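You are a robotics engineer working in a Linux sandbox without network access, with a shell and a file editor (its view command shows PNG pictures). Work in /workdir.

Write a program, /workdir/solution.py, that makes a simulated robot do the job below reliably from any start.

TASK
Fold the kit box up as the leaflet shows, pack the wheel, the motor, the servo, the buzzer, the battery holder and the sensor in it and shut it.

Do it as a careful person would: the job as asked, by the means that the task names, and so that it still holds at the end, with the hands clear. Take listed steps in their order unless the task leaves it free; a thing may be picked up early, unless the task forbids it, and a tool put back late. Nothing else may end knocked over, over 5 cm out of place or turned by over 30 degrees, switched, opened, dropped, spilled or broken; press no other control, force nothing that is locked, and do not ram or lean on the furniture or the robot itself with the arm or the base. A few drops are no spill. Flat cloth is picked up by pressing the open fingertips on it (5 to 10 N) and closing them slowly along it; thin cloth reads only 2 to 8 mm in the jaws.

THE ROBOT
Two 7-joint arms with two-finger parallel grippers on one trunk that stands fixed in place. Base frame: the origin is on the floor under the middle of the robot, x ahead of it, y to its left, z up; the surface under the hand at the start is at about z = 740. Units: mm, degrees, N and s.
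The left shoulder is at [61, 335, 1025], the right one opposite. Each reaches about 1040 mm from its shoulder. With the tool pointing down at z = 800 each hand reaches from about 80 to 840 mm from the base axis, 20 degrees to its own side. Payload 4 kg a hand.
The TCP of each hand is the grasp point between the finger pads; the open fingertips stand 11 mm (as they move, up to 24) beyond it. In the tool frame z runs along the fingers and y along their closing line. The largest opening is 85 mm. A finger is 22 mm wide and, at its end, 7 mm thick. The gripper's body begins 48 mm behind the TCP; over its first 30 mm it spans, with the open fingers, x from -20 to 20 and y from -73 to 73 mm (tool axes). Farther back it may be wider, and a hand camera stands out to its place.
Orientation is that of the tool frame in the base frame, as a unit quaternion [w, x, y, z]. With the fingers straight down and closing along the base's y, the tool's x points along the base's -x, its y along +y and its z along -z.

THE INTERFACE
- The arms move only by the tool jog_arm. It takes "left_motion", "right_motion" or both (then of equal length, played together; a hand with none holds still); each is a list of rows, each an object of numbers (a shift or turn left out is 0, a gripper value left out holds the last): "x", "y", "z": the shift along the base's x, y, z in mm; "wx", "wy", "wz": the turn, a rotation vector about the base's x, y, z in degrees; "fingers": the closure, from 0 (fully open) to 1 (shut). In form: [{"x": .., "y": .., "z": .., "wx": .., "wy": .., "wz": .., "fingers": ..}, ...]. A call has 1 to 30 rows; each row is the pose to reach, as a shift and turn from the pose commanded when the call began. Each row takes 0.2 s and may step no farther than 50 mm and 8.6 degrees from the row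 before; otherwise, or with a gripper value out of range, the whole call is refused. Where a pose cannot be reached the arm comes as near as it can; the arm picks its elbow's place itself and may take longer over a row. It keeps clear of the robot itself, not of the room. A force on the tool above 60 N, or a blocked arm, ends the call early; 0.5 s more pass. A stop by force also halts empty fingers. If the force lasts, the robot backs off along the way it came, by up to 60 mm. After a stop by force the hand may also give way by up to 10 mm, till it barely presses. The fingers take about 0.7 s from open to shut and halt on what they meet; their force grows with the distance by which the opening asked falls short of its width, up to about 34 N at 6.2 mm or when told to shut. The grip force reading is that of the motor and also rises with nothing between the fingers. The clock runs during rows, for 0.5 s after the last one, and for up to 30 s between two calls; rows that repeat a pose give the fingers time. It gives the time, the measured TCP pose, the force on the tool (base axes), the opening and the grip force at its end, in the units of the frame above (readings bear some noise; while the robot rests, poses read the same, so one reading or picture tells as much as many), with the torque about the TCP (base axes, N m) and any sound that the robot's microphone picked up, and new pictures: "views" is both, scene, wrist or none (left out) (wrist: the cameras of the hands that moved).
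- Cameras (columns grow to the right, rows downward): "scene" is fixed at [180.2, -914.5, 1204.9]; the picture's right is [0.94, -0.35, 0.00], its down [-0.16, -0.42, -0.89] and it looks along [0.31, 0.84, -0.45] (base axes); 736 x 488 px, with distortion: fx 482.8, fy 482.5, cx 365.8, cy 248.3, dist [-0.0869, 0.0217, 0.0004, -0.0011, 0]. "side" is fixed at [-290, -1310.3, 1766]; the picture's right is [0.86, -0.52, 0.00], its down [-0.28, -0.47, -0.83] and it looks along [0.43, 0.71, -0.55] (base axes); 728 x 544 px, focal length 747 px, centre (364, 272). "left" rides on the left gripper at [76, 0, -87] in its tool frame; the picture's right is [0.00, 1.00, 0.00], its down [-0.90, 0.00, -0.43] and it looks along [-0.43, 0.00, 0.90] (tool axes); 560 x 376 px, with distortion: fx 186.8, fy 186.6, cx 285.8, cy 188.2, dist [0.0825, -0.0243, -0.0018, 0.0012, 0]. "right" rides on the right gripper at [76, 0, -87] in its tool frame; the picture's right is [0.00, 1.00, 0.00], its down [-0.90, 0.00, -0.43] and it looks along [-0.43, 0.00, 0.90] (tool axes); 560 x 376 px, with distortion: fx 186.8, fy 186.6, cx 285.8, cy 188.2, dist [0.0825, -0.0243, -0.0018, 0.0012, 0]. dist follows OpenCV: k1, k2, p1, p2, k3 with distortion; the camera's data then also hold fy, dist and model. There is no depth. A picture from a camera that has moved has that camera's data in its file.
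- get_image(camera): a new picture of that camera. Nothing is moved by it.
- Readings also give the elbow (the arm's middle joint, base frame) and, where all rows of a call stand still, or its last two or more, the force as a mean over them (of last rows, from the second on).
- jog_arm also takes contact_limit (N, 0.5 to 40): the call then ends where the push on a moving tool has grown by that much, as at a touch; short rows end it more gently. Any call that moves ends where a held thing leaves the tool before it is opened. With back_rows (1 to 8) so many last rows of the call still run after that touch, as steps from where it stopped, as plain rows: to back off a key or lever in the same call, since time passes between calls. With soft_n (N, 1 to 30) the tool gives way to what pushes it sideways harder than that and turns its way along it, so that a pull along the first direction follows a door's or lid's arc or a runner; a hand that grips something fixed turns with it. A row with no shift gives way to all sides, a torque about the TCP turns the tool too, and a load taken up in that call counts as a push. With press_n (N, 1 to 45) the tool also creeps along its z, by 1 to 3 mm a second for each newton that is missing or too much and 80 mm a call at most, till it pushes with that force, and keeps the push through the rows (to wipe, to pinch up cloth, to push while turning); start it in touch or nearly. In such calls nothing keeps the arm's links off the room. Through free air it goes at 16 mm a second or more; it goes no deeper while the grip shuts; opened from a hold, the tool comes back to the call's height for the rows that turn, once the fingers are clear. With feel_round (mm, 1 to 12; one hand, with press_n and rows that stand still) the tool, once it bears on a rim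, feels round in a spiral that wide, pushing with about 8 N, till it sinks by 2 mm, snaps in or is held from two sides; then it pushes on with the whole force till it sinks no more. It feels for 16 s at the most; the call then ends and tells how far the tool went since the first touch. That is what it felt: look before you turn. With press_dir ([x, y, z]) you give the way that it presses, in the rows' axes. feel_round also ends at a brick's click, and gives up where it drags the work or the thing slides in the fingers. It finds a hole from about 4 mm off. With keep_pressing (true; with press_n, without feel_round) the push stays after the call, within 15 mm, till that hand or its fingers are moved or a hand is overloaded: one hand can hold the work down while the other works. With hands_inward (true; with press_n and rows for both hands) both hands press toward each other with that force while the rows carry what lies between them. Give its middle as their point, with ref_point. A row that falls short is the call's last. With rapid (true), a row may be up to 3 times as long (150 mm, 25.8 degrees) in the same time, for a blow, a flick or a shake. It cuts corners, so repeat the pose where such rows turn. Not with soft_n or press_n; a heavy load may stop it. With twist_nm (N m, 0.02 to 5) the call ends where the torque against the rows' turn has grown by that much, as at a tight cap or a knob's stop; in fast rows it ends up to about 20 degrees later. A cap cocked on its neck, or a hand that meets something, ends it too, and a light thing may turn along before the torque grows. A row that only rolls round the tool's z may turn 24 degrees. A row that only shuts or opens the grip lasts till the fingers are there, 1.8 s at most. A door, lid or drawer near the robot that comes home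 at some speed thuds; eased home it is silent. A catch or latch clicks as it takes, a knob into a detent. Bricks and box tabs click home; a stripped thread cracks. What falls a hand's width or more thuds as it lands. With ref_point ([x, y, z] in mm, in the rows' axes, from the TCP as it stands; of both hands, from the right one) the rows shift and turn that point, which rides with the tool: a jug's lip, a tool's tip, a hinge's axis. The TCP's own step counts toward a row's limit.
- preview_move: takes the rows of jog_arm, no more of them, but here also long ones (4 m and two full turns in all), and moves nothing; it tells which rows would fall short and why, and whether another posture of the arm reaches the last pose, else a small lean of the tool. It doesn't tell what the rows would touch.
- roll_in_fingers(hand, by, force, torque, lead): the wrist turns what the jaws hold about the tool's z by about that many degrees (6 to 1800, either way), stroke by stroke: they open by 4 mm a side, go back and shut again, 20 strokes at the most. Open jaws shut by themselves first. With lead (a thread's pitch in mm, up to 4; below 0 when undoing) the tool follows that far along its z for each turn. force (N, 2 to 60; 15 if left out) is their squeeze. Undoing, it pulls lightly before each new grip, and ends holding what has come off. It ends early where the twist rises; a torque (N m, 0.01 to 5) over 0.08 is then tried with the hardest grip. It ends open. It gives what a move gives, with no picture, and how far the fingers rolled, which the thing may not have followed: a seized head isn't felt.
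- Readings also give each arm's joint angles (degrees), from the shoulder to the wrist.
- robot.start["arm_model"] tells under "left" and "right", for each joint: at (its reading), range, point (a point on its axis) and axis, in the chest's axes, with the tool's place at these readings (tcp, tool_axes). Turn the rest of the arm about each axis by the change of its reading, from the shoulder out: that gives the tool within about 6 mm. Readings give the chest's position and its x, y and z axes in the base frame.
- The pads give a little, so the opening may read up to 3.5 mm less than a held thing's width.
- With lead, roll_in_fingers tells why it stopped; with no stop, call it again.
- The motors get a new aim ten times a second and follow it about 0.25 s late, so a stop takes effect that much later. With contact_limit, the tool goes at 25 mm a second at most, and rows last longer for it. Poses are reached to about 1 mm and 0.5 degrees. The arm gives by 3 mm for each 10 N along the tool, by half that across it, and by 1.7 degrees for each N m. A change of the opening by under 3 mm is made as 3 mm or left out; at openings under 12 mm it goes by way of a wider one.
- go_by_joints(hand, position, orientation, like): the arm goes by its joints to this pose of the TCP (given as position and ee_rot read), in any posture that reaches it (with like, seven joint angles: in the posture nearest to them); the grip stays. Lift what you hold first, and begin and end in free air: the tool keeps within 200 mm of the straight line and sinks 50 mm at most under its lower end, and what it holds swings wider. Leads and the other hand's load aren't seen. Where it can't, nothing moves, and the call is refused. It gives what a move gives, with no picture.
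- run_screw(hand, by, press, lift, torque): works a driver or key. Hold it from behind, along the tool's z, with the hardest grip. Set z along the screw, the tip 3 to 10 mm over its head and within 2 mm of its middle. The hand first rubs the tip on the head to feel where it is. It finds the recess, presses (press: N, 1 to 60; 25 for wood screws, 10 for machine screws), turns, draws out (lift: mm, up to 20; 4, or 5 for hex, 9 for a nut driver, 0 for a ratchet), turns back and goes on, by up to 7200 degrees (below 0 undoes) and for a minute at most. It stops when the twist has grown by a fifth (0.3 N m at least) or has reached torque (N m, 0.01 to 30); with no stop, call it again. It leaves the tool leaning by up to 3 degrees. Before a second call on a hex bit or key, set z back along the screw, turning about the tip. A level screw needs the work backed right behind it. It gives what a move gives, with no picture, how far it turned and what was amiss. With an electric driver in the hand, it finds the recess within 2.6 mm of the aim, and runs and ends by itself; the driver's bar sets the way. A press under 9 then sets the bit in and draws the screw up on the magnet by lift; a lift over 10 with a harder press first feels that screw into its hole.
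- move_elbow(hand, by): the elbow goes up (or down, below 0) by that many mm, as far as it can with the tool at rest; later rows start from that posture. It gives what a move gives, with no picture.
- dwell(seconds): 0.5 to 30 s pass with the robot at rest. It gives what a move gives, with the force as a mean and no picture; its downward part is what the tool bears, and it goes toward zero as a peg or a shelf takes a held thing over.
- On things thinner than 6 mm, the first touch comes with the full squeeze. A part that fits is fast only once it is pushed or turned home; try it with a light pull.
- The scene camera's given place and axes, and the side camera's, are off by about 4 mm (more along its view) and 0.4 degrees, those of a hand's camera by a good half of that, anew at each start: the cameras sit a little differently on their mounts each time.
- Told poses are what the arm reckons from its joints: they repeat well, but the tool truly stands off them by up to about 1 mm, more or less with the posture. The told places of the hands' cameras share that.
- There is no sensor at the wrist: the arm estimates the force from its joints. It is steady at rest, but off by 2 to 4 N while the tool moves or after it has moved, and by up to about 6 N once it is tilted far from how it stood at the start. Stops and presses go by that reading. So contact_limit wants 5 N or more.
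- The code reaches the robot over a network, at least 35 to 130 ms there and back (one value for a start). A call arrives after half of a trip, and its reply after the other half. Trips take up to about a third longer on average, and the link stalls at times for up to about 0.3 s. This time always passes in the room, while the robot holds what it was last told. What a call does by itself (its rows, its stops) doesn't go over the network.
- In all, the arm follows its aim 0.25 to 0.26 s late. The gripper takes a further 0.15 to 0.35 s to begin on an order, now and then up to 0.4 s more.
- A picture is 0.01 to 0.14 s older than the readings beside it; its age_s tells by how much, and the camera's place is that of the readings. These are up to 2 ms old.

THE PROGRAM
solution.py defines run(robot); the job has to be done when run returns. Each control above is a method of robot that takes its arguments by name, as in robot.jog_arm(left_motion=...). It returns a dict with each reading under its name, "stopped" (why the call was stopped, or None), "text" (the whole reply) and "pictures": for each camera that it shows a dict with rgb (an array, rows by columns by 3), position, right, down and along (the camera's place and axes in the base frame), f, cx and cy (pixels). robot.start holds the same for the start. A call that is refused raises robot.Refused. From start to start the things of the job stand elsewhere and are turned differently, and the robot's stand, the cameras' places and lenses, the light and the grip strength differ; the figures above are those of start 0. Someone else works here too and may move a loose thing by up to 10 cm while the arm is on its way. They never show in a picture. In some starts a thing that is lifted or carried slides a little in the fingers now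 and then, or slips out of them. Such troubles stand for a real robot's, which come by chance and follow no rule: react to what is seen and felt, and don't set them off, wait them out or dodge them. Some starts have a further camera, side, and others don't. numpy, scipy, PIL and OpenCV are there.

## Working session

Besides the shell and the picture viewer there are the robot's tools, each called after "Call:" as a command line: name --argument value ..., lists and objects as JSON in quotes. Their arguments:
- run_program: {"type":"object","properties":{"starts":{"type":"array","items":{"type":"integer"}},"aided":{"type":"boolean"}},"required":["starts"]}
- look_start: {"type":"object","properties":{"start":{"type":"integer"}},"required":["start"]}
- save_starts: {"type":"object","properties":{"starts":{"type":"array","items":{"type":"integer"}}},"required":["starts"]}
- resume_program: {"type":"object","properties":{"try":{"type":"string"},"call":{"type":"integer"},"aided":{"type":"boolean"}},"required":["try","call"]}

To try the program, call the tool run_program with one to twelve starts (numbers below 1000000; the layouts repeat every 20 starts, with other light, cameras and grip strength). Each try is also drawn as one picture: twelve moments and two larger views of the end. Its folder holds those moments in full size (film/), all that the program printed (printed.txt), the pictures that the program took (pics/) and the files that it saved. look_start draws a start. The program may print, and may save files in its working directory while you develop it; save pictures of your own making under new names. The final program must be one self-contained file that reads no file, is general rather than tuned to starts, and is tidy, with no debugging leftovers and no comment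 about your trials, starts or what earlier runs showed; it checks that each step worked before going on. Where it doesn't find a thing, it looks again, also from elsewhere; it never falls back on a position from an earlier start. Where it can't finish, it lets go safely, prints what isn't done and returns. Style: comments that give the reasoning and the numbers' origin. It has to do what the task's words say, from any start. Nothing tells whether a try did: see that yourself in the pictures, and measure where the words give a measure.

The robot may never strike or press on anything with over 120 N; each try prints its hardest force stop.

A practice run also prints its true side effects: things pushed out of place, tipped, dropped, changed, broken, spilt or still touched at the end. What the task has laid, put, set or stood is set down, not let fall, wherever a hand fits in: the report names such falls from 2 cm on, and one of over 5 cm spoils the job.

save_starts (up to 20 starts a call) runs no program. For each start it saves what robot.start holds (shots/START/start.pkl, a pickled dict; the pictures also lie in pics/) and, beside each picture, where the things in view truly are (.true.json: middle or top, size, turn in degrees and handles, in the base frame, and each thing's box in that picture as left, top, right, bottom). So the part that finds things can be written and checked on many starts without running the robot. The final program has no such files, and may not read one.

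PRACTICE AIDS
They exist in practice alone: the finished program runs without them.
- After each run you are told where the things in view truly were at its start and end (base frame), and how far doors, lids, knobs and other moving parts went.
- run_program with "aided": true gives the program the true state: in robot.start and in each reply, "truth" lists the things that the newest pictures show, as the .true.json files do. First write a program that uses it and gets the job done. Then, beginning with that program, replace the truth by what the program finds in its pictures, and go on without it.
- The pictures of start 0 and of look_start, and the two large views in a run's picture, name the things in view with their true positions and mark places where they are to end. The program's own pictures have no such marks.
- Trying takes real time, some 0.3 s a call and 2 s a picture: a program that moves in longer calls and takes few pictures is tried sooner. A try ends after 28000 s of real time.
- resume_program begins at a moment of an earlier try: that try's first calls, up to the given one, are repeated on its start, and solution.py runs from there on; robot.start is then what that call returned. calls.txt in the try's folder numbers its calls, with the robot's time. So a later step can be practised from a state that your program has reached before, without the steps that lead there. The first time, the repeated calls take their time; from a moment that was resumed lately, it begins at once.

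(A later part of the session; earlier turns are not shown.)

```bash
cd /workdir && cat src/d_parts.py src/f_pack.py src/g_run.py
```

```text
# ---------------------------------------------------------------------------- seeing the parts

BLACK, WHITE, STEEL = (35, 35, 35), (205, 205, 200), (120, 125, 130)
YELLOW, BLUE, PURPLE, RED = (205, 160, 25), (35, 55, 115), (85, 45, 120), (170, 45, 40)
WOOD, GREY, CARD = (170, 130, 80), (130, 132, 122), (130, 95, 55)
# What a part may lie on: its height above the table, and its colour.
BOARD, BARE, FLOOR = (9.0, WOOD), (0.0, GREY), (2 * HALF, CARD)


def block(x0, x1, y0, y1):
    return np.array([(x0, y0), (x1, y0), (x1, y1), (x0, y1)], float)


def disc(radius, x=0.0, y=0.0):
    angles = np.arange(0, 360, 15)
    return vec(x, y) + radius * np.stack([cos(angles), sin(angles)], 1)


class Part:
    """A part as upright prisms (outline, foot, top, colour), measured on rectified pictures.

    Its x runs along its long side.  The jaws close along its y, at `grip`, where it is `width`
    wide; `slot` is its place and turn in the box frame.
    """

    def __init__(self, name, prisms, width, grip, slot):
        self.name, self.prisms, self.width, self.grip, self.slot = name, prisms, width, grip, slot
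        self.height = max(top for _, _, top, _ in prisms)

    def drawn(self, yaw, ground, cell, parallax=(0, 0)):
        """A picture in the plane of the part's top, and a weight that spans it and 6 mm more."""
        fine, half = 4, int(48 / cell)
        image = np.full(((2 * half + 1) * fine,) * 2 + (3,), ground, np.uint8)
        covered = np.zeros(image.shape[:2], np.uint8)
        for outline, foot, top, colour in self.prisms:
            for z in np.linspace(foot, top, 1 + int((top - foot) / 2)):
                corners = outline @ turn(EZ, yaw)[:2, :2].T + (self.height - z) * vec(*parallax)
                corners = np.round((corners / cell + half + 0.5) * fine - 0.5).astype(np.int32)
                cv2.fillPoly(image, [corners], [c * (1 if z == top else 0.65) for c in colour])
                cv2.fillPoly(covered, [corners], 1)
        weight = cv2.distanceTransform(1 - covered, cv2.DIST_L2, 3) < 6 * fine / cell
        image, weight = (cv2.resize(a.astype(np.float32), (2 * half + 1,) * 2,
                                    interpolation=cv2.INTER_AREA) for a in (image, weight))
        return tones(cv2.GaussianBlur(image, (0, 0), 0.7)), weight / weight.sum()


# The slots leave room for the fingers beside each part, and for the lid's wings and flap along the
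# walls.  The middle ones come first, as their fingers need the others' places.
PARTS = [
    Part("battery holder", [(block(-31, 31, -17, 17), 0, 17, BLACK),
                            (block(-22, 5, -7.5, -2.5), 17, 17, STEEL),
                            (block(17, 26, 5.5, 10), 17, 18, RED)], 34, 0, (0, -38, 90)),
    Part("motor", [(block(24, 29, -9, 9), 2, 17, BLACK), (block(7, 25, -10, 10), 1, 18, STEEL),
                   (block(-30, 7, -11, 11), 0, 19, YELLOW), (disc(2.7, -19), 19, 23, WHITE)],
         22, -3, (3, 38, 90)),
    Part("buzzer", [(block(-22, 22, -3.5, 3.5), 0, 2, WHITE), (disc(15), 0, 18, WHITE),
                    (disc(2.5), 18, 18, BLACK)], 30, 0, (-43, 47, 90)),
    Part("sensor", [(block(-24, 24, -11, 11), 0, 5, BLUE)]
         + [prism for x in (-13, 13) for prism in ((disc(8, x), 5, 18, STEEL),
                                                   (disc(6.8, x), 18, 18, BLACK))],
         22, 0, (47, 45, 90)),
    Part("wheel", [(disc(25), 0, 18, BLACK), (disc(19.5), 18, 18, WHITE),
                   (disc(17), 18, 18, (110, 100, 90)), (disc(5), 18, 18, WHITE)],
         50, 0, (-54, -24, 0)),
    Part("servo", [(block(-16.5, 0.5, 19, 21), 2, 18, WHITE), (block(-27, 27, 5.5, 8), 0, 19, BLACK),
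                   (block(-20, 20, -21, 15), 0, 20, BLACK), (block(-15, 15, -15, -1), 20, 20, PURPLE),
                   (block(-13, 13, -10.5, -5.5), 20, 20, (160, 140, 175))], 42, 0, (54, -26, 0)),
]


def tones(rgb):
    """Lightness and two hues on a log scale, where exposure and colour cast are mere offsets."""
    return np.log(rgb + 30) @ np.float32([[0.33, 0.8, -0.7], [0.33, 0, 1.4], [0.33, -0.8, -0.7]])


def correlation(image, pattern, weight):
    """The weighted, normalised correlation of a pattern with each place of an image."""
    def summed(values, kernel):
        return cv2.filter2D(values, -1, kernel, borderType=cv2.BORDER_REPLICATE)
    pattern = pattern - (pattern * weight[..., None]).sum((0, 1))
    contrast = (pattern ** 2 * weight[..., None]).sum()
    product = sum(summed(image[..., k], pattern[..., k] * weight) for k in range(3))
    spread = summed((image ** 2).sum(2), weight) - (summed(image, weight) ** 2).sum(2)
    # A faint likeness, as of a stain or a shadow, is to count for little.
    return product / np.sqrt(contrast * np.maximum(spread, 0.5 * contrast))


class Sighting:
    """Where a part seems to lie, and how like itself it looks there (1 at best)."""

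    def __init__(self, score, x, y, yaw, ground):
        self.score, self.place, self.yaw, self.ground = score, vec(x, y), yaw, ground


def match_part(part, view, mount, middle, reach, cell, yaws, ground, count=1):
    """The best matches within `reach` of a place, in the view rectified at the part's top."""
    z, steps = TABLE + ground[0] + part.height, np.arange(-(reach + 48) // cell, (reach + 48) / cell)
    x, y = np.meshgrid(middle[0] + cell * steps, middle[1] + cell * steps)
    pixels = view.project(np.stack([x, y, np.full(x.shape, z)], -1), mount)
    image = tones(sample(view.rgb, pixels))
    eye, _ = view.mounted(mount)
    parallax = (eye[:2] - middle) / (eye[2] - z)
    scores = np.array([correlation(image, *part.drawn(yaw, ground[1], cell, parallax)) for yaw in yaws])
    best = scores.max(0) * view.holds(pixels, 12) * (np.hypot(x - middle[0], y - middle[1]) <= reach)
    found = []
    for _ in range(count):
        at = np.unravel_index(best.argmax(), best.shape)
        found.append(Sighting(best[at], x[at], y[at], yaws[scores[:, at[0], at[1]].argmax()], ground))
        best[np.hypot(x - x[at], y - y[at]) < 25] = 0
    return found


def ground_under(place, view, mount, box):
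    """Outside the box, a part that has brown all round it lies on the board."""
    if (abs((place - box.origin[:2]) @ box.axes[:2, :2]) < 90).all():
        return FLOOR
    ring = np.c_[disc(34, *place), np.full(24, TABLE)]
    return BOARD if np.median(sample(view.brown, view.project(ring, mount)[None])) > 0.08 else BARE


def spot_part(part, view, mount, middle, reach, box, count=1):
    """Looks for a part coarsely all round a place, then finely where it looks likeliest."""
    found = []
    for seen in match_part(part, view, mount, middle, reach, 2.5, range(0, 360, 15),
                           ground_under(middle, view, mount, box), count):
        ground = ground_under(seen.place, view, mount, box)
        # The ends of most parts look alike from afar, so both ways round are tried again.
        yaws = [seen.yaw + half + step for half in (0, 180) for step in range(-15, 16, 5)]
        seen, = match_part(part, view, mount, seen.place, 9, 1.2, yaws, ground)
        found += match_part(part, view, mount, seen.place, 2, 0.7, seen.yaw + np.arange(-3, 4), ground)
    return sorted(found, key=lambda seen: -seen.score)
# ---------------------------------------------------------------------------- packing

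LIKE_ENOUGH = 0.55  # a part scores 0.6 to 0.9; other things score less, bar other parts


class Packer(Folder):
    """Packs the parts with the left hand, on whose side they lie."""

    def view_of(self, place, azimuth, height):
        """A picture with the place in its middle: the camera looks back at the tool's axis."""
        pose = tips(vec(*place, TABLE + height), down(azimuth), OPEN)
        self.arms.travel("left", pose)
        return self.arms.view("left")

    def recognise(self, part, view, middle, reach):
        """The part's best sighting near a place, leaving out what another part fits better."""
        mount = self.mounts["left"]
        for seen in spot_part(part, view, mount, middle, reach, self.box, 3 if reach > 50 else 1):
            rivals = (spot_part(other, view, mount, seen.place, 10, self.box)[0]
                      for other in PARTS if other is not part)
            if seen.score > LIKE_ENOUGH and all(rival.score < seen.score for rival in rivals):
                return seen
        return None

    def search(self, part):
        """Looks over the table on the left of the box, from one place after another."""
        for x, y, azimuth in ((20, 400, 0), (140, 360, -90), (-80, 360, -90), (0, 180, 0),
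                              (0, 520, 0), (0, 0, 0)):
            place = self.box.origin[:2] + vec(x, y)
            seen = self.recognise(part, self.view_of(place, azimuth, 220), place, 280)
            if seen:
                return seen
        raise GiveUp(f"the {part.name} isn't to be seen")

    def grips(self, part, seen):
        """The poses to take a part and to set it down in, as upright as the arm allows."""
        def grip(place, yaw, flip, height, lean, roll):
            # The fingertips stay 2.5 mm off the ground, however the tool leans.
            spot = vec(*place, height + 2.5 + PAD * abs(sin(lean)) + part.width / 2 * abs(sin(roll)))
            axes = down(yaw + flip) @ turn(EY, lean) @ turn(EX, roll)
            return tips(spot + part.grip * turn(EZ, yaw) @ EX, axes, part.width)

        def rating(pair):
            (a, room_a), (b, room_b) = map(self.arms.kinematics["left"].posture, pair)
            # The wrist can't pass its end, so the turn on the way has to be the short one.
            return min(room_a, room_b, 15) - 0.02 * abs(a[6] - b[6]) - 100 * (abs(a[6] - b[6]) > 150)
        x, y, yaw = part.slot
        for lean, roll in ((0, 0), (8, 0), (-8, 0), (0, 6), (0, -6), (16, 0), (-16, 0), (0, 12), (0, -12)):
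            pairs = [(grip(seen.place, seen.yaw, flip, TABLE + seen.ground[0], lean, roll),
                      grip((x, y), yaw + way, flip, 2 * HALF, lean, 0).on(self.box))
                     for flip in (0, 180) for way in (0, 180)]
            best = max(pairs, key=rating)
            if rating(best) > 0:
                return best
        raise GiveUp(f"the {part.name} is out of reach")

    def pick_up(self, part, seen):
        """Returns the pose to set the part down in, or None if it isn't in the fingers."""
        arms = self.arms
        take, _ = self.grips(part, seen)
        arms.travel("left", take.opened(OPEN).raised(55))
        # It may have been moved meanwhile, and from here it is seen much better.
        seen = self.recognise(part, arms.view("left"), seen.place, 25)
        if not seen:
            return None
        again, put = self.grips(part, seen)
        take = again
        wide = take.opened(part.width + 20)
        arms.travel("left", wide.raised(40))
        if arms.move({"left": [wide]}, step=5, contact_limit=8):
            arms.move({"left": [wide.raised(60)]})
            return None
        arms.move({"left": [take.opened(0)]})
        arms.move({"left": [take.opened(0).raised(35)]}, step=12)
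        return put if self.holds(part) else None

    def holds(self, part):
        return abs(self.arms.gap("left") - part.width + 2) < 6

    def put_in(self, part, put):
        """Carries the part low up to the box, lifts it over the wall and sets it down."""
        arms, put = self.arms, put.opened(0)
        before = put.shifted(self.box.origin + self.box.axes @ vec(0, 150, 0) - put.position)
        before.position[2] = arms.aim["left"].position[2]
        for pose in (before, before.raised(30), put.raised(68)):
            arms.move({"left": [pose]}, step=30)
            if not self.holds(part):
                return
        arms.move({"left": [put.raised(-4)]}, step=4, contact_limit=6)
        free = arms.aim["left"].opened(arms.gap("left") + 10)
        arms.move({"left": [free]})
        arms.move({"left": [free.raised(20), free.raised(80)]}, step=20)

    def lies_packed(self, part):
        view = self.view_of(self.box.origin[:2] + vec(0, -35), 90, 150)
        self.look([view])
        return self.recognise(part, view, self.box.origin[:2], 100)

    def pack(self, part):
        for _ in range(4):
            put = self.pick_up(part, self.search(part))
            if put:
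                self.put_in(part, put)
            self.lift("left", 60)
            if self.lies_packed(part):
                return
        raise GiveUp(f"the {part.name} isn't packed")


Job = Packer
def steps(j):
    a = j.arms
    top = lambda side, x, y, z, az, go=False: j.view_from(side, tips(vec(x, y, z), down(az), OPEN), go)
    sides = [("side", -1), ("side", 1)]
    S = []
    def step(name): return lambda f: S.append((name, f))
    S += [("find", lambda: (log(j.find(), j.board_y, j.mounts['right'].round(2)), j.look([a.view('right')]))), ("aim", lambda: log(j.aim_left_camera(), j.mounts['left'].round(2))), ("room", j.make_room)]
    S += [("hold", lambda: (j.hold_floor("left", 55, -35), j.look([top("right", 30, -100, 150, 0)])))]
    S += [("far", lambda: (j.raise_side(1), j.crease_side(1), j.lift("right", 30), (j.draw_out(35) and (j.look([top("right", -20, -100, 150, 0)], sides[1]), j.hold_floor("left", 55, -35))), j.look([top("right", -20, -100, 150, 0)], sides[1])))]
    S += [("near", lambda: (j.move("right", tips(vec(-150, -60, 120), down(0), OPEN)), j.raise_side(-1), j.crease_side(-1), j.look([top("right", -50, -100, 150, 0)], *sides)))]
    S += [("backears", lambda: (j.turn_ear_in("right", 1, -1), j.turn_ear_in("right", -1, -1), j.look([top("right", -50, -140, 150, 0)], *sides, ("ear", 1, -1), ("ear", -1, -1))))]
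    S += [("swap", lambda: (a.let_go("left", 100), j.move("left", tips(vec(0, 200, 130), down(0), OPEN)), j.look([top("right", -50, -100, 150, 0)], *sides), j.hold_floor("right", -50, 35), j.look([top("left", -50, 100, 150, 0)], *sides)))]
    S += [("frontears", lambda: (j.turn_ear_in("left", 1, 1), j.turn_ear_in("left", -1, 1), j.look([top("left", 0, 160, 150, -90, True)], *sides, ("ear", 1, 1), ("ear", -1, 1))))]
    S += [("frontup", lambda: (j.raise_front(), j.look([top("left", 0, 150, 170, 0, True)], "front", "inner")))]
    S += [("crease", lambda: (j.crease_roll(), j.look([top("left", 0, 150, 170, 0)], "front", "top", "inner")))]
    S += [("roll", lambda: (log("  pinched", j.roll_front()), log("  clicks", j.press_tabs_home())))]
    S += [("swap2", lambda: (a.let_go("right", 110), j.move("right", tips(vec(0, -220, 150), down(0, 0), OPEN)), j.look([top("left", 0, 80, 170, 90, True)], *sides), j.hold_front(35, 30), j.look([top("right", 0, -220, 170, 90)])))]
    S += [("back", j.raise_back)]
    lidview = lambda go=False: [top("right", 0, -210, 300, 90, go)]
    S += [("shift", lambda: (j.lift("right", 50), j.look(lidview(), "back", "lid"), a.let_go("left", 60), j.shift_box(min(j.first_x + 65, 455), -195), j.hold_floor("left", 20, -10), j.look(lidview(), "back", "lid")))]
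    for s in (1, -1):
        S += [("wing%d" % s, lambda s=s: (j.turn_wing(s), j.look([a.view("right")], "back", "lid", ("wing", s))))]
        S += [("pinch%d" % s, lambda s=s: (j.pinch_wing(s), j.look(lidview(True), "back", "lid", ("wing", s))))]
    S += [("flap", lambda: (j.turn_flap(), j.look([top("right", 0, -240, 280, 0)], "back", "lid", "flap"), j.travel("right", j.behind_lid(240))))]
    S += [("free", lambda: (a.let_go("left", 70), j.shift_box(j.box["x"], -120), j.look([top("left", 0, 60, 170, 90)], *sides, "back", "lid")))]
    S += [("pack-" + p.name[:3], lambda p=p: j.pack(p)) for p in PARTS]
    S += [("shut", lambda: (j.look([top("left", 0, 60, 170, 90, True)], "back", "lid"), j.hold_front(48, 25), j.travel("right", j.behind_lid(240)), j.shut_lid()))]
    S += [("press", lambda: (a.wait(10), j.look([top("left", 0, 110, 170, 90), a.view("right")], "back", "lid")))]
    return S
```

```bash
cd /workdir && cat src/e_arm.py
```

```text
# ---------------------------------------------------------------------------- the hands

OPEN = 85.0  # the widest opening
PAD = 11.0  # half a finger's width


class Blocked(Exception):
    """A move was ended by a force or by something in the arm's way."""


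class Pose:
    """The TCP's place, the tool's axes and the opening of the fingers."""

    def __init__(self, position, axes, gap):
        self.position, self.axes, self.gap = position, axes, gap

    def shifted(self, shift):
        return Pose(self.position + shift, self.axes, self.gap)

    def raised(self, height):
        return self.shifted(height * EZ)

    def backed(self, way):
        return self.shifted(-way * self.axes[:, 2])

    def opened(self, gap):
        return Pose(self.position, self.axes, gap)

    def on(self, box):
        """This pose of the box frame, in the base frame."""
        return Pose(box.origin + box.axes @ self.position, box.axes @ self.axes, self.gap)


def tip_depth(gap):
    """How far the fingertips stand beyond the TCP: they swing on 57 mm links as they close."""
    return 24.2 - 57.15 * (cos(5.8) - np.sqrt(1 - (gap / 2 / 57.15 - sin(5.8)) ** 2))


def tips(point, axes, gap=0.0, x=0.0, y=0.0):
    """The pose that puts the spot (x, y) of the plane of the fingertips at a point."""
    return Pose(point - axes @ vec(x, y, tip_depth(gap)), axes, gap)


def down(azimuth, tilt=0.0):
    """Tool axes pointing down, the camera towards `azimuth`, then tilted to point towards +Y."""
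    return turn(EX, tilt) @ turn(EZ, azimuth) @ np.diag([1.0, -1, -1])


def axes_from(y, z):
    return np.column_stack([np.cross(y, z), y, z])


class Kinematics:
    """An arm's joints, from the model that the robot gives at the start."""

    def __init__(self, start, side):
        model = start["arm_model"][side]
        chest, origin = np.array(start["chest axes"]).T, vec(*start["chest position"])
        self.zero, self.limits = vec(*model["at"]), np.array(model["range"], float)
        self.points = np.array(model["point"]) @ chest.T + origin
        self.axes = unit(np.array(model["axis"]) @ chest.T)
        self.tcp = chest @ model["tcp"] + origin
        self.tool = Rotation.from_matrix(chest @ np.array(model["tool_axes"]).T).as_matrix()

    def forward(self, joints):
        """The TCP's place and axes, and a point on each joint's axis with that axis."""
        r, t, points, axes = np.eye(3), np.zeros(3), [], []
        for point, axis, angle in zip(self.points, self.axes, joints - self.zero):
            points.append(r @ point + t)
            axes.append(r @ axis)
            step = turn(axis, angle)
            r, t = r @ step, t + r @ (point - step @ point)
        return r @ self.tcp + t, r @ self.tool, np.array(points), np.array(axes)

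    def posture(self, pose):
        """Joints for a pose with the elbow up, and how many degrees they keep from their ends."""
        joints = vec(30, 40, 0, 90, 0, 50, 0)
        for count in range(80):
            position, tool, points, axes = self.forward(joints)
            # 300 mm, about a link's length, counts as much as a radian.
            miss = np.r_[(pose.position - position) / 300, np.radians(to_rotvec(pose.axes @ tool.T))]
            slope = np.vstack([np.cross(axes, position - points).T / 300, axes.T])
            inverse = slope.T @ np.linalg.inv(slope @ slope.T + 1e-4 * np.eye(6))
            elbow_up = -0.3 * np.radians(joints[2]) * np.eye(7)[2] * (count < 60)
            step = inverse @ miss + (np.eye(7) - inverse @ slope) @ elbow_up
            joints = wrap(joints + np.degrees(step) * min(1, 0.3 / (abs(step).max() + 1e-9)))
            if abs(step).max() < 1e-4:
                break
        room = min((joints - self.limits[:, 0]).min(), (self.limits[:, 1] - joints).min())
        return joints, room if np.linalg.norm(miss) < 0.01 else -180.0


class Arms:
    """Moves both hands through poses of the base frame, and keeps their newest readings."""

    def __init__(self, robot):
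        self.robot, self.reading, self.heard = robot, robot.start, ""
        self.kinematics = {side: Kinematics(robot.start, side) for side in HANDS}
        self.aim = {side: self.pose(side) for side in HANDS}
        self.holding = {}

    def pose(self, side):
        w, x, y, z = self.reading[side + "_ee_rot"]
        return Pose(vec(*self.reading[side + "_position"]),
                    Rotation.from_quat([x, y, z, w]).as_matrix(), self.gap(side))

    def gap(self, side):
        return float(self.reading[side + "_finger_gap"])

    def force(self, side):
        return vec(*self.reading[side + "_ft_force"])

    def take_stock(self, side):
        """Rows count from the robot's own aim, which stops and presses shift: start afresh."""
        self.aim[side] = self.pose(side).opened(self.aim[side].gap)

    def move(self, paths, step=45.0, twist=8.0, **options):
        """Plays a list of poses for each hand in `paths`; returns why it stopped, or None."""
        rows = {side: [] for side in paths}
        for goals in zip(*paths.values()):
            starts = [(rows[side] or [self.aim[side]])[-1] for side in paths]
            legs = [(b.position - a.position, to_rotvec(b.axes @ a.axes.T))
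                    for a, b in zip(starts, goals)]
            count = 1 + int(max(max(np.linalg.norm(shift) / step, np.linalg.norm(spin) / twist)
                                for shift, spin in legs))
            for side, a, b, (shift, spin) in zip(paths, starts, goals, legs):
                rows[side] += [Pose(a.position + shift * k, from_rotvec(spin * k) @ a.axes, b.gap)
                               for k in np.arange(1, count + 1) / count]
        while any(rows.values()):
            stopped = self.jog({side: rows[side][:30] for side in rows}, options)
            if stopped and "contact_limit" in options:
                return stopped
            if stopped and "held thing left" in stopped:
                # A panel that slides off the fingers reads as a lost load: go on from that row.
                done = int(re.search(r"row (\d+)", stopped).group(1)) - 1
                return self.move({side: rows[side][done:] for side in rows}, step, twist, **options)
            if stopped:
                raise Blocked(stopped)
            rows = {side: rows[side][30:] for side in rows}
        return None

    def jog(self, batch, options):
        motions = {}
        for side, poses in batch.items():
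            aim = self.aim[side]
            motions[side + "_motion"] = [dict(zip(
                ("x", "y", "z", "wx", "wy", "wz", "fingers"),
                map(float, (*(p.position - aim.position), *to_rotvec(p.axes @ aim.axes.T),
                            np.clip(1 - p.gap / OPEN, 0, 1))))) for p in poses]
        self.reading = self.robot.jog_arm(**motions, **options)
        self.heard += str(self.reading.get("heard") or "")
        for side, poses in batch.items():
            self.aim[side] = poses[-1]
            short = any(key.startswith(side + " hand out of reach") for key in self.reading)
            if self.reading["stopped"] or short:
                self.take_stock(side)
        return self.reading["stopped"]

    def travel(self, side, pose):
        """Goes through free air by the joints, so that each step begins in a known posture."""
        joints, _ = self.kinematics[side].posture(pose)
        x, y, z, w = map(float, Rotation.from_matrix(pose.axes).as_quat())
        self.reading = self.robot.go_by_joints(
            hand=side, position=pose.position.tolist(), orientation=[w, x, y, z],
            like=joints.tolist())
        self.take_stock(side)
        if self.reading["stopped"]:
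            raise Blocked(self.reading["stopped"])
        self.move({side: [pose]})

    def wait(self, seconds):
        self.reading = self.robot.dwell(seconds=seconds)

    def hold(self, side, force, sideways=(0, 0, 0)):
        """Presses straight down with the fingers, from just above, and keeps pressing."""
        press = dict(press_n=force, keep_pressing=True, press_dir=[0, 0, -1])
        self.holding[side] = force
        self.move({side: [self.aim[side]] * 6}, **press)
        self.ease(side, sideways)

    def ease(self, side, sideways):
        """A tilted tool gives sideways as it presses; shifts it till only `sideways` is felt."""
        press = dict(press_n=self.holding[side], keep_pressing=True, press_dir=[0, 0, -1])
        for _ in range(2):
            # The arm gives about 0.55 mm a newton; a little less keeps this from overshooting.
            shift = 0.45 * (self.force(side) - sideways) * vec(1, 1, 0)
            self.move({side: [self.aim[side].shifted(shift)] * 3}, **press)

    def slide(self, goals):
        """Presses lightly on the card, from just above, draws it along to the goals and lifts off.

        The pads hold better than the table does; under a hard press the card would judder.
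        """
        press = dict(press_n=12, press_dir=[0, 0, -1])
        self.move({side: [self.aim[side]] * 8 for side in goals}, keep_pressing=True, **press)
        self.move({side: [goal] * 2 for side, goal in goals.items()}, step=8, twist=1.5, **press)
        self.move({side: [goal.raised(12), goal.raised(30)] for side, goal in goals.items()})
        for side in goals:
            self.take_stock(side)

    def let_go(self, side, height=30):
        """Lifts a holding hand, undoing the sideways shift as the load falls: else it drags."""
        spring = 0.6 * self.holding.pop(side)
        aim = self.aim[side]
        shift = (self.pose(side).position - aim.position) * vec(1, 1, 0)
        self.move({side: [aim.raised(spring / 2).shifted(shift * 0.25),
                          aim.raised(spring).shifted(shift * 0.75),
                          aim.raised(spring + 8).shifted(shift)]})
        self.take_stock(side)
        if height:
            self.move({side: [self.aim[side].raised(height)]})

    def view(self, camera):
        return View(camera, self.robot.get_image(camera=camera)["pictures"][camera])
```

```bash
cd /workdir && cat src/f_fold.py
```

```text
# ---------------------------------------------------------------------------- poses on the box

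def outward(angle):
    """The way a back panel runs that stands `angle` degrees up from flat."""
    return vec(0, -cos(angle), sin(angle))


def inward(angle):
    """The normal of that panel's inner face."""
    return vec(0, sin(angle), cos(angle))


def on_lid(back, lid, way, off=0.0):
    """The point `way` up the lid's middle and `off` to its inside, at these hinge angles."""
    return (vec(0, -91.5, HALF) + WALL * outward(back) + way * outward(back + lid)
            + off * inward(back + lid))


def forward(angle):
    """The way a front panel runs that stands `angle` degrees up from flat."""
    return vec(0, cos(angle), sin(angle))


def on_front(front, top, inner, way, off=0.0):
    """The point `way` down the inner wall and `off` to its outside; angles are from flat."""
    return (vec(0, 91.5, HALF) + WALL * forward(front) + 6.5 * forward(top)
            + way * forward(inner) + off * forward(inner - 90))


def jaws(first, second):
    """Both fingertips' inner edges at two points of the YZ plane, the camera to the far side."""
    y = unit(second - first)
    return tips((first + second) / 2, axes_from(y, np.cross(EX, y)), np.linalg.norm(second - first))


class Rake:
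    """Poses of the two fingertips, side by side along a panel's free edge."""

    def __init__(self, foot, out, along, camera_out=False, gap=OPEN):
        self.foot, self.out, self.along, self.gap = foot, out, along, gap
        self.camera = 1 if camera_out else -1

    def at(self, way, z, lean=0.0, other=None):
        """The leading corners `way` out from the foot at height z; the second may be elsewhere."""
        half = (self.gap / 2 + 3.5) * self.along  # to the middle of a 7 mm finger
        first, second = (self.foot + w * self.out + h * EZ + side
                         for (w, h), side in (((way, z), half), (other or (way, z), -half)))
        y = unit(first - second)
        y = y * np.sign(y @ np.cross(-EZ, self.camera * self.out))
        z = -(cos(lean) * EZ + sin(lean) * self.out)
        return tips((first + second) / 2, axes_from(y, unit(z - y * (y @ z))), self.gap,
                    x=-self.camera * PAD)


# ---------------------------------------------------------------------------- folding

# A crease springs back: bent to a peak and held for 4 s, it rests at about 0.65 (peak - 12).
SET_TIME = 4.0


def rest_angle(peak):
    return 0.65 * (peak - 12)


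class Folder:
    """The steps of the leaflet."""

    def __init__(self, robot):
        self.arms = Arms(robot)
        self.mounts = dict.fromkeys((*HANDS, "scene"), np.zeros(6))
        self.box = None

    def move(self, side, *poses, **options):
        return self.arms.move({side: [pose.on(self.box) for pose in poses]}, **options)

    def travel(self, side, pose):
        self.arms.travel(side, pose.on(self.box))

    def lift(self, side, height):
        self.arms.move({side: [self.arms.aim[side].raised(height)]})

    def view_from(self, side, pose, travel=False):
        if travel:
            self.travel(side, pose)
        self.move(side, pose, pose)  # the repeated pose lets the arm come to rest
        return self.arms.view(side)

    def look(self, views, *hinges):
        """Finds the box anew near where it was, with the angles of these hinges."""
        free = {"x": 5, "y": 5, "yaw": 2, **dict.fromkeys(hinges, 10)}
        box, _, found = fit_box(self.box, views, self.mounts, free)
        if found < 0.5:
            box, _, found = fit_box(search_near(self.box, views, self.mounts), views, self.mounts, free)
        self.box = box
        return found

    def expect(self, changes):
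        self.box = self.box.changed(changes)

    # ---- finding the blank and making room for the work

    def find(self):
        first = View("right", self.arms.robot.start["pictures"]["right"])
        self.box = find_blank([first], self.mounts)
        views = [first] + [self.view_from("right", tips(vec(0, y, 160), down(azimuth), OPEN), go)
                           for azimuth, y, go in ((-50, -60, True), (20, -130, False),
                                                  (120, -30, False))]
        self.box, self.mounts, found = fit_box(
            self.box, views, self.mounts, {"x": 10, "y": 10, "yaw": 3}, calibrate=["right"])
        self.first_x = self.box["x"]
        self.board_y = board_edge(self.box, views, self.mounts, min(self.first_x + 35, 450))
        return found

    def aim_left_camera(self):
        self.move("right", tips(vec(0, -230, 160), down(90), OPEN))
        views = [self.view_from("left", tips(vec(x, 110, 160), down(azimuth), OPEN), go)
                 for azimuth, x, go in ((-150, 40, True), (0, -10, False))]
        fixed = {"x": 0.5, "y": 0.5, "yaw": 0.1}
        _, self.mounts, found = fit_box(self.box, views, self.mounts, fixed, calibrate=["left"])
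        return found

    def make_room(self):
        """Slides the blank square to the robot and clear of the parts' board."""
        goal = self.box.changed({"x": min(self.first_x - 30, 450), "yaw": 0,
                                 "y": min(self.board_y - 255, -140)})
        touch = {"left": tips(vec(0, 55, 2 * HALF + 5), down(0, -25)),
                 "right": tips(vec(0, -260, 2 * HALF + 5), down(0, 25))}
        self.arms.move({side: [pose.raised(80).on(self.box), pose.on(self.box)]
                        for side, pose in touch.items()})
        self.arms.slide({side: pose.on(goal) for side, pose in touch.items()})
        self.box = goal
        self.look([self.view_from("right", tips(vec(0, -130, 160), down(0), OPEN))])

    def hold_floor(self, side, y, tilt):
        """Pins the floor with shut fingers, leaning away from where the other hand works."""
        pose = tips(vec(0, y, 2 * HALF), down(0, tilt))
        self.move(side, pose.raised(80), pose.raised(8))
        self.arms.hold(side, 35)

    def hold_front(self, tilt, force):
        """Pins the locked front wall with the open left fingers, leaning away from the lid."""
        pose = tips(vec(0, 88.5, 56), down(90, -tilt), OPEN, x=PAD)
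        self.move("left", pose.raised(60), pose.raised(8))
        self.arms.hold("left", force)

    def shift_box(self, x, y):
        """Takes the box by its locked front wall and slides it there, square to the robot."""
        grip = tips(vec(0, 88.3, 25), down(0))
        self.travel("left", grip.opened(50).raised(70))
        self.move("left", grip.opened(50))
        self.move("left", grip)
        self.expect({"x": x, "y": y, "yaw": 0})
        self.move("left", grip, step=15, twist=2)
        self.move("left", grip.opened(40))
        self.move("left", grip.opened(40).raised(70))

    def get_under(self, side, rake, edge, squeeze, rise):
        """Gets both fingertips under an edge that lies flat on the table.

        One finger presses against the edge and lifts it by friction, the other slips in beneath,
        and the first then follows.
        """
        low, near, far = -0.5, edge - squeeze, edge - squeeze + 5
        self.move(side, rake.at(edge + 5, 90, other=(edge + 10, 90)),
                  rake.at(edge + 5, 8, other=(edge + 10, 8)))
        self.move(side, rake.at(edge + 4, low, other=(edge + 9, low)),
                  rake.at(near, low, other=(far, low)), step=5)
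        self.move(side, rake.at(near, rise, other=(far, low)),
                  *(rake.at(*first, other=(near, low))
                    for first in ((near, rise), (far, rise), (far, low), (near, low))), step=2.7)

    # ---- steps 2 and 3: sides and ears

    def raise_side(self, s):
        width = 52.5
        self.arms.ease("left", -4 * s * self.box.axes[:, 0])
        rake = Rake(vec(s * 96.5, -20, 0), s * EX, EY, camera_out=s > 0)
        self.get_under("right", rake, width, 7, 9)
        poses = []
        for angle, below, beyond in ((15, 7, 7), (25, 8, 6), (35, 8, 5), (50, 11, 3), (70, 12, 2),
                                     (90, 14, 2)):
            poses.append(rake.at(width * cos(angle) + HALF * sin(angle) - beyond,
                                 HALF + width * sin(angle) - HALF * cos(angle) - below))
        self.move("right", *poses, step=6)
        self.move("right", rake.at(width + 3, 22))
        self.expect({("side", s): rest_angle(90)})

    def crease_side(self, s):
        rake = Rake(vec(s * 96.5, -35, 0), s * EX, EY, camera_out=s > 0, gap=0)
        peak = 155 if s < 0 else 163

        def arc(angle):
            return rake.at(42.5 * cos(angle) + HALF * sin(angle),
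                           HALF + 42.5 * sin(angle) - HALF * cos(angle))
        self.move("right", rake.at(55.5, 22), rake.at(37.5, 24),
                  *map(arc, np.linspace(90, peak, 7)), step=12)
        self.arms.wait(SET_TIME + 1)
        self.move("right", *map(arc, np.linspace(peak - 15, 80, 5)), rake.at(42.5, 35),
                  rake.at(52.5, 100), step=25)
        # Pressed on the flat ends of the blank meanwhile, the ears are left bent outward.
        self.expect({("side", s): 85, ("ear", s, -1): -18, ("ear", s, 1): -18})

    def ear_pose(self, s, e, angle, gap):
        """The fingers over an ear's end from above, the ear being turned in by `angle`."""
        way = vec(-s * sin(angle), e * cos(angle), 0)
        azimuth = 90 * e + s * e * angle + (180 if s > 0 else 0)
        return tips(vec(s * 97, e * 88, 22) + 46 * way, down(azimuth), gap)

    def turn_ear_in(self, side, s, e, peak=148):
        start = self.ear_pose(s, e, -12, 50)
        self.travel(side, start.raised(80))
        self.move(side, start)
        self.move(side, start.opened(0))
        self.move(side, *(self.ear_pose(s, e, a, 0) for a in np.linspace(-12, peak, 9)))
        self.arms.wait(SET_TIME)
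        self.move(side, *(self.ear_pose(s, e, a, 0) for a in np.linspace(peak, 88, 4)))
        free = self.ear_pose(s, e, 88, 25)
        self.move(side, free)
        self.move(side, free.raised(90))
        self.expect({("ear", s, e): 87})

    # ---- steps 4 to 6: the front wall and its roll

    def raise_front(self):
        rake = Rake(vec(0, 0, 0), EY, EX)
        self.travel("left", rake.at(210, 110))
        self.get_under("left", rake, 203, 5, 12)
        poses = []
        for front, bend in ((6, 8.5), (12, 17), (20, 24), (30, 33), (42, 43)):
            _, y, z = on_front(front, front + bend / 2, front + bend, 51, HALF)
            poses.append(rake.at(y - 3, z - 11, lean=front / 2))
        self.move("left", *poses, rake.at(110, 62, 25), rake.at(97, 42, 25), rake.at(92, 40, 25),
                  step=8)
        self.arms.wait(SET_TIME)
        self.move("left", rake.at(150, 40, 25), rake.at(190, 70, 25), rake.at(190, 130, 25), step=20)
        self.expect({"front": 48})

    def crease_roll(self):
        """Grips the inner wall up to the wall top and bends both over, away from the ears."""
        def grip(front, bend, gap, way=0):
            inner = front + bend
            return Pose(on_front(front, inner, inner, 20.7 + way), down(0, inner - 90), gap)
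        self.travel("left", grip(50, 0, 42, 90))
        self.move("left", grip(50, 0, 42))
        self.move("left", grip(50, 0, 0))
        self.move("left", *(grip(front, bend, 0) for front, bend in (
            (48, 15), (45, 30), (40, 50), (30, 75), (20, 95), (15, 108))), step=10, twist=4)
        self.arms.wait(SET_TIME)
        self.move("left", grip(25, 60, 0), step=10, twist=4)
        self.move("left", grip(25, 60, 34))
        self.move("left", grip(25, 60, 34, 80))
        self.expect({"front": 25, "top": 55, "inner": 5})

    def roll_front(self):
        """Pushes the wall upright, rolls the inner wall over the ears and pinches it home."""
        def push(front, bend, way, tilt, top, into):
            # The finger's back thickens from 7 to 13 mm; its most forward corner does the pushing.
            inner, y = front + bend, forward(180 - tilt)
            corners = (0 * y, 7 * y, 13 * y - 6 * np.cross(EX, y))
            lead = max(-corner @ forward(inner - 90) for corner in corners)
            return on_front(front, front + top, inner, way, HALF + lead - into)

        def leaning(point):
            return jaws(point - 50 * forward(135), point)

        def pinch(gap, z):
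            return jaws(vec(0, 93, z), vec(0, 93 - gap, z))
        self.move("left", leaning(vec(0, 190, 130)), leaning(vec(0, 185, 60)))
        self.move("left", *(leaning(push(front, bend, 35, 45, bend - 6, 1)) for front, bend in (
            (30, 64), (45, 68), (60, 74), (72, 82), (80, 90))), step=8)
        self.move("left", *(jaws(vec(0, 93.5, z), push(90, bend, 36, 0, 90, 2)) for bend, z in (
            (100, 36), (112, 30), (125, 30), (140, 30))), twist=4)
        self.move("left", pinch(30, 25), pinch(30, 25), step=4)
        for gap, z in ((40, 10), (40, 5), (24, 5), (18, 5)):
            self.move("left", *[pinch(gap, z)] * 3)
        self.move("left", *[pinch(10, 5).opened(0)] * 6)
        pinched = self.arms.gap("left")
        self.move("left", pinch(10, 5).opened(34))
        self.move("left", pinch(10, 75).opened(34))
        self.expect({"front": 90, "top": 90, "inner": 90})
        return pinched

    def press_tabs_home(self):
        def on_top(z):
            return tips(vec(0, 86, z), down(0))
        self.arms.heard = ""
        self.move("left", on_top(75))
        self.move("left", *[on_top(z) for z in (56, 53, 50, 47, 44) for _ in range(5)])
        self.move("left", on_top(110))
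        return self.arms.heard.count("click")

    # ---- steps 7 and 8: back wall, wings and flap

    def raise_back(self):
        """Stands the back wall up and creases the lid's hinge by bending it over the box."""
        rake = Rake(vec(0, 0, 0), -EY, EX)

        def at_end(angle, lean, below, beyond):
            end = vec(0, -91.5, HALF) + 269 * outward(angle)
            _, y, z = end - below * inward(-lean) - beyond * outward(-lean)
            return rake.at(-y, z, lean)

        def on_back(lid, way, lean):
            _, y, z = on_lid(90, lid, way, -HALF)
            return rake.at(-y, z, lean)
        self.travel("right", rake.at(368, 110))
        self.get_under("right", rake, 361, 5, 12)
        self.move("right", *(at_end(*row) for row in (
            (3, 5, 10, 4), (6, 15, 11, 3), (10, 25, 13, 2), (20, 25, 15, 1), (35, 25, 18, 0),
            (50, 20, 20, 0), (65, 15, 22, 0), (80, 10, 22, 0))), step=12)
        over = [on_back(*row) for row in ((0, 190, 10), (15, 185, 20), (30, 165, 28),
                                          (45, 140, 28), (58, 125, 25))]
        self.move("right", *over, step=15)
        self.arms.wait(SET_TIME)
        self.move("right", *over[-2::-1], *(at_end(angle, 10, 22, 0) for angle in (80, 70, 60)),
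                  at_end(60, 10, -40, -30), step=35)
        self.expect({"back": 44, "lid": 28})

    def draw_out(self, room):
        """Slides the box out with the holding hand: its near side is too close to the shoulder."""
        shift = min(self.first_x + room, 460) - self.box["x"]
        if shift > 10:
            force = self.arms.holding["left"]
            self.arms.let_go("left", 0)
            self.arms.slide({"left": self.arms.aim["left"].shifted(shift * EX)})
            self.expect({"x": self.box["x"] + shift})
            return True

    def wing_frame(self, s):
        """A wing's hinge at the lid's foot, with the ways outward, inward and up the lid."""
        back, lid = self.box["back"], self.box["lid"]
        return on_lid(back, lid, 0) + s * 92 * EX, s * EX, inward(back + lid), outward(back + lid)

    def turn_wing(self, s, peak=125):
        """Grips a wing from above and turns it in, as far as the hand clears the lid."""
        foot, out, inside, up = self.wing_frame(s)
        tilt = 0 if s > 0 else 8

        def grip(angle, gap, way=0):
            radial = cos(angle) * out + sin(angle) * inside
            z = -(cos(tilt) * up + sin(tilt) * radial)
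            x = s * (cos(tilt) * radial - sin(tilt) * up)
            return Pose(foot + 29 * radial + (131 + way) * up - tip_depth(0) * z,
                        axes_from(np.cross(z, x), z), gap)
        self.travel("right", grip(0, OPEN, 90))
        self.move("right", grip(0, OPEN))
        self.move("right", grip(0, 0))
        self.move("right", *(grip(angle, 0) for angle in np.linspace(0, peak, 6)), step=15)
        self.arms.wait(SET_TIME)
        rest = rest_angle(peak)
        self.move("right", grip(100, 0), grip(rest, 0))
        self.move("right", grip(rest, 25))
        self.move("right", grip(rest, 25, 100))
        self.expect({("wing", s): 70})

    def pinch_wing(self, s, peak=160):
        """Squeezes a wing against the lid, so that it rests square and will enter the box."""
        foot, out, inside, up = self.wing_frame(s)

        def astride(p, q, clear, way=131):
            # The farther in the fingers are, the more they lean, to keep the palm off the flap.
            lean = np.interp(p, [-35, 26], [26, 10])
            z, x = -(cos(lean) * up + sin(lean) * out), cos(lean) * out - sin(lean) * up
            gap = q + HALF + clear
            return tips(foot + p * out + (q - gap / 2) * inside + way * up,
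                        axes_from(np.cross(z, -x), z), gap, x=PAD)

        def squeezed(angle):
            return astride(36 * cos(angle) + HALF * sin(angle), 36 * sin(angle) - HALF * cos(angle), 0)
        self.travel("right", astride(28, 28, 12, 225))
        self.move("right", astride(28, 28, 12))
        for pose in (astride(5, 28, 10), astride(-8, 28, 2), squeezed(128), squeezed(145),
                     squeezed(peak)):
            self.move("right", pose, step=10)
        self.arms.wait(SET_TIME)
        self.move("right", squeezed(128), astride(-5, 32, 5), astride(22, 32, 12),
                  astride(22, 32, 12, 230), step=20)
        self.expect({("wing", s): 89})

    def turn_flap(self):
        """Grips the flap and bends it in, lowering the lid so that the hand stays upright."""
        def grip(back, lid, flap, gap, way=0):
            angle = back + lid + flap
            return Pose(on_lid(back, lid, LID) + (42 + way) * outward(angle),
                        down(0, 90 - angle), gap)
        now = self.box["back"], self.box["lid"], 0
        self.travel("right", grip(*now, OPEN, 60))
        self.move("right", grip(*now, OPEN, -5))
        self.move("right", grip(*now, 0))
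        self.move("right", grip(35, 28, 30, 0), grip(22, 26, 70, 0), grip(10, 22, 106, 0),
                  step=20, twist=6)
        self.arms.wait(SET_TIME)
        self.move("right", grip(25, 26, 80, 0), grip(44, 28, 60, 0), step=20, twist=5)
        self.arms.wait(2)
        self.move("right", grip(30, 28, 60, 0))
        self.move("right", grip(30, 28, 60, 51))
        self.move("right", grip(30, 28, 60, 51, 70))
        self.expect({"back": 15, "lid": 25, "flap": 62})

    # ---- step 9: the lid

    def behind_lid(self, z):
        return tips(vec(0, -360, z), axes_from(-inward(60), -outward(60)), y=-13)

    def shut_lid(self):
        def finger(point, slope, gap=0.0, corner=(0, 0)):
            """The leading finger's corner (out from its pad, back from its tip) at a point."""
            axes = axes_from(-inward(slope), -outward(slope))
            return tips(point, axes, gap, y=-gap / 2 - corner[0]).backed(-corner[1])

        def under_edge(angle, slope, deep):
            return finger(vec(0, -91.5, HALF) + 220 * outward(angle), slope, 0, (13, deep))

        def push(back, lid, way, slope, gap=0.0):
            meet = back + lid - slope
            corner = max(((0, 0), (7, 0), (13, 6)), key=lambda c: c[0] * cos(meet) - c[1] * sin(meet))
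            return finger(on_lid(back, lid, way, -HALF), slope, gap, corner)

        def astride(lid, way=60):
            return jaws(on_lid(90, lid, way, -HALF), vec(0, -94.5, 44))

        def tuck(y, z):
            return tips(vec(0, y, z), down(90, -48), OPEN, x=-PAD)
        self.move("right", self.behind_lid(30), under_edge(10, 60, 15))
        self.move("right", *(under_edge(angle, slope, 18) for angle, slope in (
            (25, 60), (40, 60), (55, 60), (70, 58), (85, 55))),
            push(60, 38, 120, 52), push(62, 36, 45, 50), step=20)
        for row in ((75, 32, 45, 52), (90, 30, 45, 58), (90, 42, 50, 62), (90, 50, 55, 66, 40),
                    (90, 62, 60, 68, 80)):
            self.move("right", push(*row), step=10)
        self.move("right", astride(66), step=10)
        self.arms.let_go("left", 0)
        self.move("left", tuck(125, 80), tuck(125, 105))
        self.move("right", astride(72))
        self.move("left", tuck(100, 103), tuck(73, 92), step=6)
        for y, z, lid in ((79, 75, 81), (80, 74, 85)):
            self.arms.move({"left": [tuck(y, z).on(self.box)], "right": [astride(lid).on(self.box)]},
                           step=3)
        self.move("left", tuck(115, 95))
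        self.move("right", astride(88, 66), step=3)
        self.expect({"back": 90, "lid": 88, "flap": 90})
        self.press_lid()
        self.move("right", astride(88, 66).shifted(vec(0, -4, 6)),
                  astride(88, 66).shifted(vec(0, -30, 80)))

    def press_lid(self):
        def on_top(z):
            return tips(vec(0, 72, z), down(90, -25), OPEN, x=PAD)
        self.move("left", on_top(100), on_top(66))
        self.move("left", *[on_top(z) for z in (60, 56, 54) for _ in range(3)])
        self.move("left", on_top(130))
```

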